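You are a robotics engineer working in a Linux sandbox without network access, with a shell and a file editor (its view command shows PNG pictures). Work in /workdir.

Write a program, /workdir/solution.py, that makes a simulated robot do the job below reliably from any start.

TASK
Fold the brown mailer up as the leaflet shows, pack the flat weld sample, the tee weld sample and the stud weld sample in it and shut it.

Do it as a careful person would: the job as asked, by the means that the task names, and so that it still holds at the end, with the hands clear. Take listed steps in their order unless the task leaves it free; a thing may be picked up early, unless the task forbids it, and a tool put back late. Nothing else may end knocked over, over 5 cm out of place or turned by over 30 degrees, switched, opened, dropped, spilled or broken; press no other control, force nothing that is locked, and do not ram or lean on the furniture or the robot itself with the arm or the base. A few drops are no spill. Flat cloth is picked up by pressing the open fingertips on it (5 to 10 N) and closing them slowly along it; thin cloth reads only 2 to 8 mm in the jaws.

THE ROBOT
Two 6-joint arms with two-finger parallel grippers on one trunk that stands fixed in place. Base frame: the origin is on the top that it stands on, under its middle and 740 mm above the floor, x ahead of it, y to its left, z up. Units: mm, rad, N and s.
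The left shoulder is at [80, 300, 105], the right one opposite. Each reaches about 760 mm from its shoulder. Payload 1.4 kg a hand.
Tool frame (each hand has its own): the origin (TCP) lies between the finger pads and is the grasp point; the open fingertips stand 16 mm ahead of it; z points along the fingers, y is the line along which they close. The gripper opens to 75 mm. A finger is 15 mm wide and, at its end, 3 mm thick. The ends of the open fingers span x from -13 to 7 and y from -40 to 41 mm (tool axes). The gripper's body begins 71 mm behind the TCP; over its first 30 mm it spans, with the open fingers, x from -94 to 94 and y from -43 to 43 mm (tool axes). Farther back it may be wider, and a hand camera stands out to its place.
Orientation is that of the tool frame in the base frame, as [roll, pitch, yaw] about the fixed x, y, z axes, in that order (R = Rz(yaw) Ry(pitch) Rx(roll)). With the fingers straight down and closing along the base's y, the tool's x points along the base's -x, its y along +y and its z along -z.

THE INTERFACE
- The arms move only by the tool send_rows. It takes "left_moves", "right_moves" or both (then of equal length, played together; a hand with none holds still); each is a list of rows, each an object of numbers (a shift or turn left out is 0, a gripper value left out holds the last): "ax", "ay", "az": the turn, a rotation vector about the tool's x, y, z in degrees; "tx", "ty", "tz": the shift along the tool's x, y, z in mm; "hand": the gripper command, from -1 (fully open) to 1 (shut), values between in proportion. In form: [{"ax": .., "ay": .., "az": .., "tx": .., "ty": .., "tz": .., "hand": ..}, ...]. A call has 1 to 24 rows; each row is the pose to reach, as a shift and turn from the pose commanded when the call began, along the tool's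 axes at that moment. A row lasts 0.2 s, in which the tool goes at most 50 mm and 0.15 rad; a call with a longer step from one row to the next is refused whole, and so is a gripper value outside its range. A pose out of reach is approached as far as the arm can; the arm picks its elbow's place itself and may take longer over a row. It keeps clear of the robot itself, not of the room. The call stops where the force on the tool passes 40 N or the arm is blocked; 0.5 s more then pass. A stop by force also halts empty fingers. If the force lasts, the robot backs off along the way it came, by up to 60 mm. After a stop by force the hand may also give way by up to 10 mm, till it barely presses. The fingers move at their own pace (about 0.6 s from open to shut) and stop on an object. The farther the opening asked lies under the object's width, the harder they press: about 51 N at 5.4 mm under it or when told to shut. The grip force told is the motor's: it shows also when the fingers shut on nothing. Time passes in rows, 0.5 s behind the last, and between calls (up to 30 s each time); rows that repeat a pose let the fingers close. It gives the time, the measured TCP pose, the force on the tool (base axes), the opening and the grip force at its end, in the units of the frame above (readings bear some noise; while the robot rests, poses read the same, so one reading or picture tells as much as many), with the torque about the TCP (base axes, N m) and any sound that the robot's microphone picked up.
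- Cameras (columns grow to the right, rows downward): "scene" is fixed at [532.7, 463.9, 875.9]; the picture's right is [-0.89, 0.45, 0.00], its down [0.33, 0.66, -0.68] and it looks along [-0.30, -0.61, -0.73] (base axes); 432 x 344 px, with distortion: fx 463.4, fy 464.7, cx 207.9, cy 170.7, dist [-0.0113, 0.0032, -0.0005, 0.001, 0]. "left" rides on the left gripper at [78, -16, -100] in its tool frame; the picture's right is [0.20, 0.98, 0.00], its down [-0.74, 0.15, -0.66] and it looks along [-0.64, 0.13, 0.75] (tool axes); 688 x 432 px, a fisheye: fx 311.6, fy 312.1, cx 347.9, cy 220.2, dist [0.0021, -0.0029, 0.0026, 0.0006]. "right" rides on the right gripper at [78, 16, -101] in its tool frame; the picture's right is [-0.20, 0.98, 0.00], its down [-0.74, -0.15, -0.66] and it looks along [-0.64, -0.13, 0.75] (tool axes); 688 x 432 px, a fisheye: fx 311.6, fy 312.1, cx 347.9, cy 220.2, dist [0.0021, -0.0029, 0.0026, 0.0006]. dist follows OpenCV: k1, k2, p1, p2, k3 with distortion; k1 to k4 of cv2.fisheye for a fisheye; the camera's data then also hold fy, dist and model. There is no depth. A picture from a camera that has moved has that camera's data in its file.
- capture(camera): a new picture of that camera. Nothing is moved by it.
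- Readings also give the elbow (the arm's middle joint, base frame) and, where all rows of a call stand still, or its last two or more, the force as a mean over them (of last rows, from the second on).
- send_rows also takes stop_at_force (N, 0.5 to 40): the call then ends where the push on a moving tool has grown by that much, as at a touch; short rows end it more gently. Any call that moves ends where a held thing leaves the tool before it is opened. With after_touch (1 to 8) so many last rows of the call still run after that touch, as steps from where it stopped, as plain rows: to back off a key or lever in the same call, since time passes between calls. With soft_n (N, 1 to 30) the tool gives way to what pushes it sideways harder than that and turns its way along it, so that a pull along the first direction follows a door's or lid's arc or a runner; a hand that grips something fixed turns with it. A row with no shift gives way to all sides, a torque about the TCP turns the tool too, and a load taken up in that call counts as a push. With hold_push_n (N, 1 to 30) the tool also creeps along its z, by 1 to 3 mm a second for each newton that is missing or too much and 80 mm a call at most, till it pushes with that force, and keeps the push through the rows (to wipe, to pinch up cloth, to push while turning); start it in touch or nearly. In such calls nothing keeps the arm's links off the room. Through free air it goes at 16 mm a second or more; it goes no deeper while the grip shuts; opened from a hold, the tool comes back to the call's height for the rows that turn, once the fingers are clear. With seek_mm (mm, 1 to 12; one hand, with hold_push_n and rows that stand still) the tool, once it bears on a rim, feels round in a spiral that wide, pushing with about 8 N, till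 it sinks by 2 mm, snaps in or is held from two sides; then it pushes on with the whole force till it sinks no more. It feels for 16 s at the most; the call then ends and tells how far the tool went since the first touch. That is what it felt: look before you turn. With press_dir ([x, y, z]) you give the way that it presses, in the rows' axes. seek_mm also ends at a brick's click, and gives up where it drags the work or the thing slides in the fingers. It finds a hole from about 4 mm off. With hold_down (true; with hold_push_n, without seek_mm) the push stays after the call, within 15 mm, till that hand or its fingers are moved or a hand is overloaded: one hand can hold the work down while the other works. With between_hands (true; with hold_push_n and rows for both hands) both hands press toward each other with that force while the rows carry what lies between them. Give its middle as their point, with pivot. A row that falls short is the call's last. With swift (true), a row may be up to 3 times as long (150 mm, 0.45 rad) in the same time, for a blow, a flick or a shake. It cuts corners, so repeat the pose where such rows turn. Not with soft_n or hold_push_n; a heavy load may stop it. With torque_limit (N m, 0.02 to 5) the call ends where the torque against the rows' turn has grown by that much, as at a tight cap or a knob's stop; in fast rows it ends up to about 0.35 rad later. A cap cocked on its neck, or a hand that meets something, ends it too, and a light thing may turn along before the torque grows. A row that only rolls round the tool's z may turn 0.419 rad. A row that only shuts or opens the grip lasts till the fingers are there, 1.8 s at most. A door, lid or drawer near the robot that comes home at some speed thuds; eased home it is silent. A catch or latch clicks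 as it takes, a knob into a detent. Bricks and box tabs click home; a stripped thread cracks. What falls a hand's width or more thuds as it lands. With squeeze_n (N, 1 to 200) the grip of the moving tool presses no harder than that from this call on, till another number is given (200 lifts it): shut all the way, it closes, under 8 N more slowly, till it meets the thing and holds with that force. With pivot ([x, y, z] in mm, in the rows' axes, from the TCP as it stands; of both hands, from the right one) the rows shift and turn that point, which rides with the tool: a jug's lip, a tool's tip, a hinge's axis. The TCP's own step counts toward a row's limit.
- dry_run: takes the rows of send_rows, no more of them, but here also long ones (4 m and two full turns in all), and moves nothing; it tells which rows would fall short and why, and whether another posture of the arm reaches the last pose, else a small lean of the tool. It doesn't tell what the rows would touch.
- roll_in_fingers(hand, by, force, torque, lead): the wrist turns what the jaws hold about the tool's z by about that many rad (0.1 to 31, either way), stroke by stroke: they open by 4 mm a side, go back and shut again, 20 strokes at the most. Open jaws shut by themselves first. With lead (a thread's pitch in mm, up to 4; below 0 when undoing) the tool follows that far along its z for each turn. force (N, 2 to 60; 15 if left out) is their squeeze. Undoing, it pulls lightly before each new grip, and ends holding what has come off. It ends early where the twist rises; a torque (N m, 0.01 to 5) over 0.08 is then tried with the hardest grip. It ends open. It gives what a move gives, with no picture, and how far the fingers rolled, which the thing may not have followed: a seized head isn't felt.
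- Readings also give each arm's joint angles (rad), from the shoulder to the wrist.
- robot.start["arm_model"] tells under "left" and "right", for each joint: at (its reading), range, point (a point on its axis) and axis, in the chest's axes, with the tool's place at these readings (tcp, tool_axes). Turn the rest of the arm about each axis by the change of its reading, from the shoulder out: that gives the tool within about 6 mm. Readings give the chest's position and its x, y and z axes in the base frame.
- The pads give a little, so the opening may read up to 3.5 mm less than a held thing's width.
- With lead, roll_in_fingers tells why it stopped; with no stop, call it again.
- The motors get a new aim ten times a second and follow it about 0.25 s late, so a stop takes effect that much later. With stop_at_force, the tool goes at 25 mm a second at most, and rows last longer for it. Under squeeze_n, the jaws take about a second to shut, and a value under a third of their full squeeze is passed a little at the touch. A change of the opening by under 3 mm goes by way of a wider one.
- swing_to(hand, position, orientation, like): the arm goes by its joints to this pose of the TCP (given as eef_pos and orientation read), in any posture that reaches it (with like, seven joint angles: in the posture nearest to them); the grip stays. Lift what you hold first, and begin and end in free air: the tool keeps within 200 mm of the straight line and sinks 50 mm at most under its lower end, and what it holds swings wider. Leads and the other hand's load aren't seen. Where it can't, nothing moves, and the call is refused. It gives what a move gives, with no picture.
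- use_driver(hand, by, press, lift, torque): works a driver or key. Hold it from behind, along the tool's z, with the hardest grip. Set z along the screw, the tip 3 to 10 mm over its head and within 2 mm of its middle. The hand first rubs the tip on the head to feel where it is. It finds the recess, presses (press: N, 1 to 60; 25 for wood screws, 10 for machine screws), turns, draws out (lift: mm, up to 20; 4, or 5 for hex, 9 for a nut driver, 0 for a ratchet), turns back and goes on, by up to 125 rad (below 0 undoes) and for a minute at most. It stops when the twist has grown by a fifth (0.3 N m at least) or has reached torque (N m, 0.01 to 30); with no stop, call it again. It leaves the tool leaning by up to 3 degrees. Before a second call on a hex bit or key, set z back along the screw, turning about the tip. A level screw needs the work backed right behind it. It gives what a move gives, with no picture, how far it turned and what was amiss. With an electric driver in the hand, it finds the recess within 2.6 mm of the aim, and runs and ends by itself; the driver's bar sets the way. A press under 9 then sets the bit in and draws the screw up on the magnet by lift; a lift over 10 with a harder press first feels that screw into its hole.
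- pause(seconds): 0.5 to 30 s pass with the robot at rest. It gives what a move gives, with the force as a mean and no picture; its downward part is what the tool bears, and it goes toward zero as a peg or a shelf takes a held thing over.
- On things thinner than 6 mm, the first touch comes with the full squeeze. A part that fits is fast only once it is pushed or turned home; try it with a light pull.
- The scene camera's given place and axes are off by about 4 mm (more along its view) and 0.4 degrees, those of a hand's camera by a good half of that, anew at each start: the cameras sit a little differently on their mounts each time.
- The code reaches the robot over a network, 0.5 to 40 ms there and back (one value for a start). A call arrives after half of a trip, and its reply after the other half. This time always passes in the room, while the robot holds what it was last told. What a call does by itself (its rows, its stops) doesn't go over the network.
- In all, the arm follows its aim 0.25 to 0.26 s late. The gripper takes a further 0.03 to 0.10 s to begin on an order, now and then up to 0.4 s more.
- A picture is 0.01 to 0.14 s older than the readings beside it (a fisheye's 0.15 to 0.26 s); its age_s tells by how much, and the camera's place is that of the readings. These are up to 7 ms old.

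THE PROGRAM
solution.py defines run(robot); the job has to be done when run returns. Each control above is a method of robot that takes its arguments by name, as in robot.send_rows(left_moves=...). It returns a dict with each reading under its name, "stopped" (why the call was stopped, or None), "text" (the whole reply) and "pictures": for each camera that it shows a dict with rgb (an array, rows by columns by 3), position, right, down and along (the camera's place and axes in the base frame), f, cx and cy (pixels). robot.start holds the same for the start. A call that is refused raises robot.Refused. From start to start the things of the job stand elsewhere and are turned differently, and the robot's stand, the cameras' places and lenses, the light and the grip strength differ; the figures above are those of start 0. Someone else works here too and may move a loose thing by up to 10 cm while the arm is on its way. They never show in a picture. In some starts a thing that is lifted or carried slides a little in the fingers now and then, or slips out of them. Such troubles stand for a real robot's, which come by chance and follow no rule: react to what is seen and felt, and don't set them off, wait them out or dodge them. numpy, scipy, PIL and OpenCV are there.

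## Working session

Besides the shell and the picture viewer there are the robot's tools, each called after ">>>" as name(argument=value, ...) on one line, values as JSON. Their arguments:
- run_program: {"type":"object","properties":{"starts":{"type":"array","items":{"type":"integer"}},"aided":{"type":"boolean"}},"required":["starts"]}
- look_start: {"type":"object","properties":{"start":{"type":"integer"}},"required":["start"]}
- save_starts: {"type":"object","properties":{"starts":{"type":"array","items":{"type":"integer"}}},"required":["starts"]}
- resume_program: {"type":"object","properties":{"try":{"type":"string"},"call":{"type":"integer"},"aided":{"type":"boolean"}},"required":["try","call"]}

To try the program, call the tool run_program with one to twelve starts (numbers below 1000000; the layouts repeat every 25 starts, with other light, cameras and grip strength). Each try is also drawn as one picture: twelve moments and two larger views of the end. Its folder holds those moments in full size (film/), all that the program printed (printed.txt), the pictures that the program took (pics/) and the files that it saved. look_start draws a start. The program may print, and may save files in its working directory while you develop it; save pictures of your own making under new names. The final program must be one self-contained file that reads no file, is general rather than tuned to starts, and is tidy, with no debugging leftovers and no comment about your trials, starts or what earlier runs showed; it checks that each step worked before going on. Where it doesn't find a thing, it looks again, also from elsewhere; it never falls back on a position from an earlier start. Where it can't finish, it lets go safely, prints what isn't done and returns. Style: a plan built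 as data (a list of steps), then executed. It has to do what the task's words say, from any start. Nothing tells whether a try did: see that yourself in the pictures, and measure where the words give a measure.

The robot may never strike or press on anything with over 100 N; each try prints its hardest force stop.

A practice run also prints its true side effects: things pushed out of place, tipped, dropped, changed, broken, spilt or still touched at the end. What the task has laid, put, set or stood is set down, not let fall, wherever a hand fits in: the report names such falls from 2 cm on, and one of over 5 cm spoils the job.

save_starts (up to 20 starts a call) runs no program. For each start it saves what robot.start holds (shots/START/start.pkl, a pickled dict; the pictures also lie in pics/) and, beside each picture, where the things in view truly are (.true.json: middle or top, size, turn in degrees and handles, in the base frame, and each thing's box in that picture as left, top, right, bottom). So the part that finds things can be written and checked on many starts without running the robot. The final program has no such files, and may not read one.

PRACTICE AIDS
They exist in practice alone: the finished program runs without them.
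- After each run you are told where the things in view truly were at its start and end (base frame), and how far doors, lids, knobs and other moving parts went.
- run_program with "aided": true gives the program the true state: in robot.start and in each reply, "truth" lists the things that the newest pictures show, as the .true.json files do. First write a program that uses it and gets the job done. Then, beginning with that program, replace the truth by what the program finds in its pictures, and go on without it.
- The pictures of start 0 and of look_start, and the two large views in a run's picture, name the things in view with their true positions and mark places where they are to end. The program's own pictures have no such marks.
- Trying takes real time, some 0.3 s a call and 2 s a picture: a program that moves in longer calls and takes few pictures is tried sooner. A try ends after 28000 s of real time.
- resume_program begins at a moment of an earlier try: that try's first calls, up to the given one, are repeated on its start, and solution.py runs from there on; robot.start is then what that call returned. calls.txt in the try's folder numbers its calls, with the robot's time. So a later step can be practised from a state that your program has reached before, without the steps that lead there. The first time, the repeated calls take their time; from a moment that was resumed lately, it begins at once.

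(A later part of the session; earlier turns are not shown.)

```bash
cd /workdir; cat src/d_rig.py src/g_job.py
```

```text
# ---------------------------------------------------------------- moving

ROW_MM, ROW_DEGREES = 42, 7.5
GIVE = 0.12  # mm / N, of the links and pads
NO_PUSH = np.zeros(3)
OVER = 90  # mm, the height at which the fingertips pass over the work


def other(hand):
    return HANDS[hand == "left"]


class Rig:
    """Moves the fingertips to poses in the base frame."""

    def __init__(self, robot):
        self.robot = robot
        self.arms = {hand: Arm(robot.start, hand) for hand in HANDS}
        self.push = dict.fromkeys(HANDS, NO_PUSH)
        self.loaded = dict.fromkeys(HANDS, False)
        self.sounds = []
        self.mailer = Mailer()
        self.random = np.random.default_rng(0)

    def take(self, reply):
        for arm in self.arms.values():
            arm.read(reply)
        self.sounds += [str(value) for key, value in reply.items() if "sound" in key or "heard" in key]
        return reply

    def spheres(self):
        return np.vstack([POLE] + [arm.spheres() for arm in self.arms.values()])

    def send(self, hand, frames, widths=None, **options):
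        """Plays tool frames, one a row, with one opening or one for each. Gives why that ended early, or None."""
        arm = self.arms[hand]
        rows = []
        for before, frame, width in zip([arm.commanded] + frames, frames, np.broadcast_to(widths, len(frames))):
            mm, degrees = apart(before, frame)
            n = int(max(mm / 48, degrees / 8.3)) + 1
            rows += [(between(before, frame, (i + 1) / n), width) for i in range(n)]
        for first in range(0, len(rows), 24):
            moves = []
            for frame, width in rows[first:first + 24]:
                step = inverse(arm.commanded) @ frame
                values = np.r_[step[:3, 3], np.degrees(turn_of(step[:3, :3]))]
                moves.append(dict(zip(("tx", "ty", "tz", "ax", "ay", "az"), values.tolist())))
                if width is not None:
                    moves[-1]["hand"] = float(1 - np.clip(width, 0, 75) / 37.5)
            reply = self.take(self.robot.send_rows(**{hand + "_moves": moves}, **options))
            arm.commanded = frame
            stop = reply["stopped"] or next((str(value) for key, value in reply.items() if "reach" in key), None)
            if stop and "left the tool" in stop and not self.loaded[hand]:
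                arm.commanded = arm.tcp
                done = first + int(re.search(r"row (\d+)", stop).group(1)) - 1
                return self.send(hand, *map(list, zip(*rows[done:])), **options)
            if stop:
                arm.commanded, arm.goal, arm.trim, self.push[hand] = arm.tcp, arm.tip(), np.zeros(6), NO_PUSH
                return stop
        return None

    def command(self, hand, tip, push, near):
        """The joint command for the fingertips to be at a pose and push with a force."""
        arm = self.arms[hand]
        q, miss = arm.nearest(shift(*(GIVE * push)) @ tip, near)
        if miss > 15:
            raise Trouble("a pose is out of the %s arm's reach" % hand)
        return arm.within(q + arm.trim + arm.lean_for(q, tip[:3, 3], push))

    def move(self, hand, tips, widths=None, push=NO_PUSH, mm=30, degrees=6, rest=0, **options):
        """Goes in straight lines through poses; the push is reached at the first of them."""
        arm = self.arms[hand]
        rows, q, push = [], arm.joints, np.asarray(push, float)
        for tip, width in zip(tips, np.broadcast_to(widths, len(tips))):
            distance, angle = apart(arm.goal, tip)
            n = int(max(distance / mm, angle / degrees, np.linalg.norm(push - self.push[hand]) / 7)) + 1
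            for part in np.arange(1, n + 1) / n:
                q = self.command(hand, between(arm.goal, tip, part), self.push[hand] * (1 - part) + push * part, q)
                rows.append((arm.chain(q)[0], width))
            arm.goal, self.push[hand] = tip, push
        return self.send(hand, *map(list, zip(*rows, *rows[-1:] * rest)), **options)

    def grip(self, hand, width, squeeze=200):
        """Works the jaws where the hand stands. Gives the opening."""
        arm = self.arms[hand]
        self.send(hand, [arm.commanded] * 2, width, squeeze_n=squeeze)
        return arm.width

    def settle(self, hand, mm=2):
        """Leads the command until the soft joints have the fingertips at their goal."""
        arm = self.arms[hand]
        for _ in range(3):
            error = arm.nearest(arm.goal, arm.joints)[0] - arm.joints
            if max(apart(arm.tip(), arm.tip(arm.joints + error))) < mm:
                break
            arm.trim = np.clip(arm.trim + 0.75 * error, -0.08, 0.08)
            self.move(hand, [arm.goal], push=self.push[hand], rest=1)

    def rise(self, hand, height, width=None):
        """Straight up till the fingertips have that height."""
        arm = self.arms[hand]
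        if self.push[hand].any():
            self.move(hand, [shift(z=8) @ arm.goal])
        arm.trim = np.zeros(6)
        if arm.goal[2, 3] < height - 8:
            self.move(hand, [shift(z=height - arm.goal[2, 3]) @ arm.goal], width)

    def margin(self, hand, q, width, others=POLE, touched=()):
        """The room left in a posture: to other things, to the arm's own root, to the table and to the mailer."""
        spheres = self.arms[hand].spheres(q, width)
        return min(clearance(spheres, others), clearance(spheres[:-13], spheres[-5:]) - 15,
                   10 + min(z - radius for _, _, z, radius in spheres[:-1] if radius > 14),
                   *self.mailer.distances(spheres, touched).values())

    def route(self, hand, last, over, width):
        """Joint angles, one set a row, on a clear way to a posture that keeps the fingertips above a height."""
        arm = self.arms[hand]
        first = arm.solve(arm.commanded, arm.joints)[0]
        middle = (first + last) / 2
        others = np.vstack([POLE, self.arms[other(hand)].spheres()])
        floor = min(over, arm.tip(first)[2, 3], arm.tip(last)[2, 3])
        outward = unit((arm.tip(middle)[:3, 3] - arm.points[0]) * (1, 1, 0))
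        detours = [way * out + UP * up for out, up in ((0, 30), (60, 30), (120, 30), (0, 90), (-60, 30))
                   for way in (outward, np.array([1.0, 0, 0]))]
        vias = [middle] + [arm.nearest(shift(*detour) @ arm.tip(middle), middle)[0] for detour in detours[1:]]
        vias += [np.r_[middle[0], arm.home[1:5], middle[5]]]
        vias += list(arm.within(middle + self.random.normal(0, (0.3, 0.3, 0.4, 0.4, 0.4, 0.6), (80, 6))))

        def margin(q):
            return min(self.margin(hand, q, width, others), arm.tip(q)[2, 3] - floor + 35)

        enough, tried = min(22, margin(first), margin(last)) - 2, []
        for via in vias:
            if tried and margin(via) < max(room for room, _ in tried):
                continue
            way = []
            for a, b in ((first, via), (via, last)):
                tips = [arm.tip(q) for q in np.linspace(a, b, 5)]
                mm, degrees = 4 * np.max(list(map(apart, tips, tips[1:])), 0)
                way += list(np.linspace(a, b, int(max(mm / ROW_MM, degrees / ROW_DEGREES)) + 2)[1:])
            tried.append((min(map(margin, way)), way))
            if tried[-1][0] > enough:
                break
        return max(tried, key=lambda pair: pair[0])[1]

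    def travel(self, hand, tip, width=None, over=OVER, push=NO_PUSH):
        """Goes by the joints to a pose, with the fingertips kept above the work on the way."""
        arm = self.arms[hand]
        for extra in (0, 30, 60):
            self.rise(hand, over + extra)
            arm.trim, self.push[hand] = np.zeros(6), NO_PUSH
            last = arm.nearest(shift(z=max(0, over - tip[2, 3])) @ tip, arm.readings_for(tip)[0])[0]
            way = self.route(hand, last, over + extra, max(arm.width, width or 0))
            arm.goal = arm.tip(last)
            stop = self.send(hand, [arm.chain(q)[0] for q in way], width, squeeze_n=200)
            if not stop or apart(arm.tip(), arm.tip(last))[0] < 25:
                break
        else:
            raise Trouble("the %s hand was stopped on its way: %s" % (hand, stop))
        if apart(arm.goal, tip)[0] > 1 or push.any():
            self.move(hand, [tip], push=push)

    def make_way(self, hand, tips, swept=POLE[:0]):
        """Swings the other arm aside, as far as these poses and further swept spheres need it."""
        arm, idle = self.arms[hand], self.arms[other(hand)]
        needed = [arm.within(arm.readings_for(tip)[0]) for tip in tips]
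        needed += [arm.joints + (needed[0] - arm.joints) * part for part in (0.33, 0.67)]
        taken = np.vstack([arm.spheres(q, 75) for q in needed] + [swept])
        if clearance(idle.spheres()[:-5], taken) > 70 or self.push[idle.name].any():
            return
        for degrees in range(5, 90, 16):
            out = apply(turn(UP, -degrees * idle.side), (1, 0, 0))
            aside = pose(idle.points[0] * (1, 1, 0) + 270 * out + 140 * UP, 0.2 * out - UP, -out)
            if clearance(idle.spheres(idle.readings_for(aside)[0])[:-5], taken) > 80:
                break
        self.travel(idle.name, aside, over=130)

    def wait(self, seconds):
        self.take(self.robot.pause(seconds=seconds))

    def room(self, hand, tips, touched=HINGES, width=20):
        """How well an arm can take these poses: the least margin of its joints (rad / 100) and to obstacles (mm)."""
        arm, least, before = self.arms[hand], np.inf, None
        fixed = np.vstack([POLE, [(*self.arms[other(hand)].points[0][:2], z, 72) for z in (50, 110, 170)]])
        for tip in tips:
            q, room = arm.readings_for(tip)
            if room < -0.3 or before is not None and np.abs(q - before).max() > 2.6:
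                return -99
            least, before = min(least, 100 * room + 4, self.margin(hand, q, width, fixed, touched)), q
        return least

    def choose(self, ways, hands=HANDS, touched=HINGES, width=20):
        """From ways, which map keys to poses, the better ones first: a hand, a key and the hand's way round."""
        tried = []
        for key, tips in ways.items():
            tried += [(self.room(hand, [tip @ flip for tip in tips], touched, width), hand, key, flip)
                      for hand in hands for flip in (np.eye(4), HALF_TURN)]
            room, *best = max(tried, key=lambda option: option[0])
            if room > 12:
                break
        if room < -8:
            raise Trouble("neither arm has room for this step")
        return best

# ---------------------------------------------------------------- folding

ALONG = np.array([0.0, 1.0, 0.0])
# name: (creases, length, how far inside the crease the card is pinned, where along it that may be, the hand's lean)
FLAPS = {"front": (["front"], 61, 11, (25, -25, 50, -50), 0)}
for side, sign in (("+", 1), ("-", -1)):
    FLAPS |= {"back ear" + side: (["back ear" + side], 48, 12, (-5 * sign, -sign), 0),
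              "inner" + side: (["top" + side, "inner" + side], 59.3, 2, [32 * sign], -16 * sign)}
SAMPLES = {"flat": (30, 4), "tee": (10, 1), "stud": (13, 1)}


def astride(crease, at, tilt, width, inside):
    """The inner fingertip on the parent panel by a crease, the jaws spanning the flap, tilted over it."""
    return crease @ shift(-inside, at, CARD / 2) @ fold(tilt) @ pose((width / 2, 0, 0), -UP, ALONG)


def clasp(crease, at, angle, radius):
    """The jaws about a flap, pointing at its crease."""
    return crease @ shift(0, at, 0) @ fold(angle) @ pose((radius, 0, 0), (-1, 0, 0), ALONG)


class Job:
    def __init__(self, robot):
        self.rig = Rig(robot)
        self.eyes = Eyes(self.rig)
        self.eyes.state[PART["place"]] = 300, 0, 0

    @property
    def mailer(self):
        return self.eyes.mailer

    def see(self, hand):
        """Looks at the mailer from where a hand stands, else from higher up, else with the fixed camera."""
        if self.eyes.look(hand):
            return
        self.rig.rise(hand, self.rig.arms[hand].goal[2, 3] + 50)
        self.eyes.disturb(10, 4)
        if not self.eyes.look(hand):
            raise Trouble("the mailer isn't where it was")

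    def find_mailer(self):
        eyes = self.eyes
        for hand in HANDS:
            eyes.see_fingers(View(self.rig.robot.start["pictures"][hand]), hand)
        if not eyes.locate(eyes.take("scene"), "scene", 480, 180):
            raise Trouble("the mailer isn't to be seen")

    def survey(self, hand):
        """Looks at the mailer from several sides, which shows how far the arm's readings are off."""
        rig, base = self.rig, self.rig.arms[hand].points[0] * (1, 1, 0)
        for roll, tilt, back in ((0, 8, 70), (80, 12, 60), (0, 35, 200), (-80, 12, 60)):
            aim = apply(self.mailer.frame, (0, 40, 0))
            ahead = unit(aim - base)
            facing = apply(turn(UP, roll), ahead)
            away = aim - back * facing - base
            reaches = sorted(range(220, 500, 40), key=lambda reach: abs(reach - np.linalg.norm(away)))
            tips = (pose(base + unit(away) * reach + 130 * UP, ahead * sind(lean) - UP * cosd(lean), -facing)
                    for reach in reaches for lean in (tilt, tilt + 12))
            tip = next((tip for tip in tips if rig.room(hand, [tip], width=75) > 12), None)
            if tip is not None:
                rig.make_way(hand, [tip])
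                rig.travel(hand, tip, 75, over=120)
                self.eyes.look(hand)

    def drag(self, goal, slack=12):
        """Takes the mailer to a place by its front wall."""
        rig, here = self.rig, self.mailer.place
        way = np.r_[np.subtract(goal, here)[:2], wrap(goal[2] - here[2])]
        if np.hypot(*way[:2]) < slack and abs(way[2]) < slack / 3:
            return False
        if abs(way[2]) > 115:
            return self.drag(here + way / 2) and self.drag(goal, slack)
        places = [planar(*(here + way * part)) for part in np.linspace(0, 1, 7)]
        holds = {at: clasp(CREASE["front"], at, 90, 38) for at in (25, -25, 48, -48)}
        hand, at, flip = rig.choose({at: [place @ hold for place in places] for at, hold in holds.items()})
        tall = apply(inverse(self.mailer.frame), [point for point in outline(self.mailer) if point[2] > 40])[::4]
        swept = np.vstack([np.c_[apply(place, tall), np.zeros(len(tall))] for place in places])
        rig.make_way(hand, [place @ holds[at] @ flip for place in places], swept)
        rig.travel(hand, shift(z=50) @ places[0] @ holds[at] @ flip, 60)
        self.see(hand)
        radius = self.grab(hand, self.mailer.crease("front") @ shift(y=at), flip, self.mailer.angles["front"], 61)
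        if not 1 < rig.arms[hand].width < 4.5:
            raise Trouble("the %s hand has missed the front wall" % hand)
        hold = clasp(CREASE["front"], at, 90, radius) @ flip
        before = rig.arms[hand].tip()
        rig.move(hand, [shift(z=2) @ place @ hold for place in places[1:]] + [places[-1] @ hold], mm=22, degrees=5,
                 rest=1)
        self.eyes.carried(rig.arms[hand].tip() @ inverse(before))
        self.eyes.tell_arms()
        rig.grip(hand, 50)
        rig.rise(hand, 90)
        return True

    def raise_flap(self, name, wanted, place=None, hands=HANDS):
        """Prises a flat flap up with one hand and creases it, so that it stands by itself."""
        rig, (names, length, inside, spots, lean) = self.rig, FLAPS[name]
        ends, hand = (151, 143, 132, 120) if wanted > 32 else (90,), None

        def bent():
            return sum(self.mailer.angles[n] for n in names)

        for attempt in range(8):
            if bent() > wanted:
                return
            if place and self.drag(place, 22) or not hand:
                crease = self.mailer.crease(name)
                ways = {(at, end): [tip @ turn(ALONG, lean) for tip in (
                    astride(crease, at, -3, 75, inside), astride(crease, at, 46, 55, inside),
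                    clasp(crease, at, 90, length - 20), clasp(crease, at, end, length - 20))]
                    for end in ends if end > wanted + 55 for at in spots}
                hand, (at, end), flip = rig.choose(ways, hands, names)
                rig.make_way(hand, [tip @ flip for tip in ways[at, end]])
                flip = turn(ALONG, lean) @ flip
                rig.travel(hand, shift(z=70) @ astride(crease, at, 0, 75, 10) @ flip, 75)
                self.see(hand)
            crease = self.mailer.but(dict.fromkeys(names, 0)).crease(name) @ shift(y=at)
            if bent() < 32:
                guess = self.prise(hand, crease, flip, bent(), length, inside)
                self.eyes.loosen(names[:-1], 3)
            else:
                guess = self.overfold(hand, crease, flip, bent(), length, end)
            self.eyes.expect(name, guess, 8 if guess < 60 else 14)
            if name == "front" and guess > 70:
                for ear in ("front ear+", "front ear-"):
                    self.eyes.expect(ear, -12, 5)
            self.eyes.disturb(5, 1.5)
            rig.move(hand, [shift(z=45 + 0.5 * guess) @ astride(crease, 0, 0, 75, 5) @ flip], 75)
            self.see(hand)
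        raise Trouble("the %s doesn't stay up" % name)

    def prise(self, hand, crease, flip, angle, length, inside):
        """One finger pins the card by the crease and the other lifts the flap's edge. Gives the likely set."""
        rig, arm, down = self.rig, self.rig.arms[hand], -19 * UP
        reach = length * cosd(angle)
        inside = min(inside, 69.5 - reach)
        opening = min(75, reach + inside + 7)

        def at(tilt, width):
            return astride(crease, 0, tilt, width, inside) @ flip

        rig.move(hand, [shift(z=10 + length * sind(angle)) @ at(-3, opening)], opening, rest=1)
        rig.settle(hand)
        rig.move(hand, [shift(z=3) @ at(-3, opening)], mm=8)
        rig.move(hand, [at(-3, opening)], push=down, mm=4, rest=1)
        shut = reach - 18
        rig.grip(hand, shut, 14 if angle < 12 else 10)
        for tilt in (20, 33, 46) if angle < 12 else (25, 46):
            rig.move(hand, [at(tilt, arm.width)], push=down, degrees=3)
            if arm.width < shut + 4:
                break
        else:
            rig.wait(6)
        rig.move(hand, [arm.goal], push=0.4 * down)
        widths = np.linspace(arm.width, 75, int((75 - arm.width) / 4) + 2)[1:]
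        rig.move(hand, [at(tilt, width) for width in widths], widths, push=0.4 * down, rest=1, squeeze_n=200)
        rig.move(hand, [shift(z=15) @ at(tilt, 75)])
        return 0.6 * (angle + tilt) - 3

    def grab(self, hand, crease, flip, angle, length):
        """Closes the rising jaws on a slanting flap's end, which stands it up. Gives the radius of the grip."""
        rig, arm, angle = self.rig, self.rig.arms[hand], min(angle, 88)

        def at(slant, overlap):
            tip = length * sind(slant) - overlap
            middle = (tip * cosd(slant) / sind(slant) + length * cosd(slant)) / 2
            return crease @ pose((middle, 0, tip), -UP, ALONG) @ flip

        height = max(4, length * sind(angle) - 22)
        slants = np.linspace(angle, 90, 60)
        spans = 2.5 + (length * sind(slants) - height) * cosd(slants) / sind(slants)
        overlap = length * sind(angle) - height
        rig.move(hand, [shift(z=overlap + 8) @ at(angle, overlap), at(angle, overlap)],
                 np.clip(spans[0] + 24, 42, 75), rest=1)
        width = rig.grip(hand, max(0, spans[0] - 9), 9)
        slant = slants[np.abs(spans - width).argmin()]
        overlap = min(26, length * sind(slant) - height)
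        widths = np.linspace(max(width, 3), 3, int(width / 3.5) + 2)[1:]
        tips = [at(np.degrees(np.arctan2(overlap, width - 3)), overlap) for width in widths]
        rig.move(hand, tips, np.maximum(widths - 5, 0), mm=8, squeeze_n=16)
        for _ in range(3):
            if not 3.4 < rig.grip(hand, 0) < 12:
                break
            rig.move(hand, [shift(z=3) @ arm.goal], rest=1)
            overlap -= 3
        return length - overlap

    def overfold(self, hand, crease, flip, angle, length, end):
        """Folds a flap far over between the jaws and holds it till its crease has set. Gives the likely set."""
        rig = self.rig
        radius = self.grab(hand, crease, flip, angle, length)
        caught = 1.2 < rig.arms[hand].width < 3.9
        if caught:
            arc = [clasp(crease, 0, a, radius) @ flip for a in np.linspace(90, end, 5)]
            rig.move(hand, arc[1:], degrees=5.1)
            rig.wait(14)
            rig.move(hand, arc[-2::-1], degrees=7.7)
        rig.grip(hand, 50)
        rig.rise(hand, length + 15)
        return 0.58 * end if caught else angle + 5

    def pin(self, hand, side):
        """Holds the mailer down with a hand's closed fingertips on a flat side."""
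        rig, out, width = self.rig, np.array([int(side + "1"), 0.0, 0.0]), 0
        spot = pose(128 * out + (0, 20, CARD + 2), -UP * cosd(28) - out * sind(28), out)
        rig.rise(other(hand), OVER)
        rig.make_way(hand, [self.mailer.frame @ spot])
        rig.travel(hand, shift(z=90) @ self.mailer.frame @ spot, width)
        self.see(hand)
        rig.move(hand, [shift(z=14) @ self.mailer.frame @ spot], rest=1)
        rig.settle(hand)
        rig.move(hand, [shift(z=3) @ self.mailer.frame @ spot], mm=8)
        rig.move(hand, [self.mailer.frame @ spot], push=-22 * UP, mm=4, rest=1)

    def unpin(self, hand):
        rig = self.rig
        if rig.arms[hand].goal[2, 3] > 20:
            rig.move(hand, [rig.arms[hand].goal])
            rig.grip(hand, 30)
            rig.move(hand, [rig.arms[hand].goal @ shift(z=-55)])
        rig.rise(hand, OVER)
        self.eyes.disturb()

    def take_hold(self, hand, hold, width, name):
        """Comes in along the fingers and grips a panel, at a pose that is worked out anew after a look."""
        rig = self.rig
        rig.make_way(hand, [hold()])
        rig.travel(hand, hold() @ shift(z=-60), width)
        self.see(hand)
        rig.move(hand, [hold() @ shift(z=-32)], rest=1)
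        rig.settle(hand)
        rig.move(hand, [hold()], mm=16, rest=1)
        if not 1 < rig.grip(hand, 0) < 6:
            raise Trouble("the %s hand has missed the %s" % (hand, name))

    def ear_hold(self, wall, side, lean, facing, angles):
        """The jaws about an ear, leaning away from its wall."""
        mailer = self.mailer.but(angles)
        ear, up = mailer.flap(wall + " ear" + side), mailer.flap(wall)[:3, 0]
        out = ear[:3, 0]
        point = ear[:3, 3] + (27 * out if wall == "back" else 31 * out + 9 * up)
        return pose(point, -up * cosd(lean) - out * sind(lean), facing * out)

    def fold_ear(self, hand, side):
        """Grips a front ear from above and turns it in far enough to stay square to its wall."""
        rig, name = self.rig, "front ear" + side

        def hold(angle=None):
            return self.ear_hold("front", side, 22, 1, {name: max(0, self.mailer.angles[name]) if angle is None else angle})

        self.take_hold(hand, hold, 50, name)
        rig.move(hand, [hold(angle) for angle in np.linspace(max(0, self.mailer.angles[name]), 153, 10)[1:]], degrees=7.7)
        rig.wait(14)
        rig.move(hand, [hold(angle) for angle in np.linspace(153, 92, 5)[1:]], degrees=7.7, rest=1)
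        rig.grip(hand, 24)
        self.eyes.expect(name, 88)
        self.eyes.loosen(["front"], 2)
        self.eyes.disturb(2, 1)
        rig.rise(hand, 110)
        self.see(hand)

    def lift_back(self, hand, side):
        """Swings the back wall up by an ear, far enough for its crease to keep it half up."""
        rig, name = self.rig, "back ear" + side

        def hold(*angles):
            return self.ear_hold("back", side, 42, -1, dict(zip(("back", name), angles)))

        self.take_hold(hand, hold, 40, name)
        rig.move(hand, [hold(angle, 90) for angle in np.linspace(self.mailer.angles["back"], 76, 7)[1:]], push=-4 * UP,
                 degrees=5)
        rig.wait(12)
        rig.move(hand, [hold(60, 90), hold(45, 90)], rest=1)
        rig.grip(hand, 30)
        self.eyes.expect("back", 43)
        self.eyes.loosen(["lid", name], 2)
        self.eyes.disturb(6, 3)
        rig.move(hand, [hold() @ shift(z=-70)])
        self.see(hand)

    def hold_back(self, hand, side):
        """Stands the back wall up by an ear and holds the mailer down with it."""
        rig, name = self.rig, "back ear" + side

        def hold(*angles):
            return self.ear_hold("back", side, 45, 1, dict(zip(("back", name), angles)))

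        self.take_hold(hand, hold, 40, name)
        rig.move(hand, [hold(angle, 88) for angle in np.linspace(self.mailer.angles["back"], 90, 5)[1:]], push=-6 * UP,
                 degrees=5)
        rig.move(hand, [hold(90, 76)], push=-16 * UP, rest=1)
        self.eyes.expect("back", 89, 3)
        self.eyes.expect(name, 77, 3)
        self.eyes.disturb(4, 3)
        self.eyes.tell_arms()

    def hold_front(self, hand, side):
        """Holds the mailer down by its front wall, the hand leaning over a finished side."""
        rig, out = self.rig, np.array([int(side + "1"), 0.0, 0.0])

        def hold():
            return self.mailer.frame @ pose(36 * out + (0, -51.6, 42), -UP * cosd(46) - out * sind(46), out)

        self.take_hold(hand, hold, 36, "front")
        rig.move(hand, [hold()], push=-14 * UP, rest=1)
        self.eyes.disturb(2, 1)

    def side_at(self, side, outer, inner):
        """The inner wall's frame, for the outer wall's angle and the fold between the two."""
        return self.mailer.but({"outer" + side: outer, "top" + side: inner / 2, "inner" + side: inner / 2}).flap("inner" + side)

    def hoist(self, hand, side):
        """Grips a side's raised edge and stands the outer wall against the ears."""
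        rig, name, at = self.rig, "inner" + side, -10 * int(side + "1")
        flip = turn(UP, 180 * (side == "+")) @ turn(ALONG, -28)
        names, length = FLAPS[name][:2]
        rig.travel(hand, shift(z=80) @ astride(self.mailer.crease("top" + side), at, 0, 75, 0) @ flip, 75)
        self.see(hand)
        angle = sum(self.mailer.angles[n] for n in names)
        crease = self.mailer.but(dict.fromkeys(names, 0)).crease(name) @ shift(y=at)
        grip = clasp(np.eye(4), at, 0, self.grab(hand, crease, flip, angle, length)) @ flip
        if 1.2 < rig.arms[hand].width < 3.9:
            inward = -crease[:3, 0]
            rig.move(hand, [self.side_at(side, a, 90 - 0.92 * a) @ grip for a in (15, 30, 50, 70, 86)],
                     push=2 * inward, mm=12)
            rig.wait(6)
            rig.move(hand, [self.side_at(side, a, 90 - 0.92 * a) @ grip for a in (70, 55)], mm=15)
            self.eyes.expect("outer" + side, 48)
        for n in names:
            self.eyes.expect(n, 20, 7)
        self.eyes.disturb(2, 2)
        rig.grip(hand, 50)
        rig.move(hand, [rig.arms[hand].goal @ shift(z=-50)])
        self.see(hand)

    def roll_in(self, hand, side):
        """Closes the jaws over the top of a side, which rolls its inner wall down till the tab takes."""
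        rig = self.rig
        floor = self.mailer.crease("outer" + side)

        def over(outer, inner, tilt, width):
            finger = apply(self.side_at(side, outer, inner), (34, -6 * int(side + "1"), -CARD / 2))
            frame = floor @ fold(-tilt)
            return pose(finger + frame[:3, 0] * width / 2, -frame[:3, 2], -self.mailer.frame[:3, 1]) @ turn(ALONG, -26)

        now = self.mailer.angles
        outer, inner = now["outer" + side], now["top" + side] + now["inner" + side]
        first = shift(*(25 * floor[:3, 0])) @ over(outer, inner, 45, 52)
        rig.travel(hand, first, 52, over=first[2, 3] + 30)
        ways = [(outer, inner, 45, 52), (65, 50, 45, 52), (78, 70, 45, 52), (89, 90, 45, 54)]
        rig.move(hand, [over(*way) for way in ways], mm=10, rest=1)
        ways = [(90, inner, (180 - inner) / 2, 10 + 66 * sind((180 - inner) / 2)) for inner in np.arange(98, 181, 6.8)]
        for part in (ways[:4], ways[4:8], ways[8:]):
            rig.move(hand, [over(*way) for way in part], [way[3] - 3 for way in part], rest=1)
        rig.grip(hand, 0)
        rig.wait(3)
        rig.grip(hand, 30)
        for name in ("outer", "top", "inner"):
            self.eyes.expect(name + side, 90, 3)
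        self.eyes.disturb()
        rig.move(hand, [rig.arms[hand].goal @ shift(z=-70)])
        self.see(hand)
```

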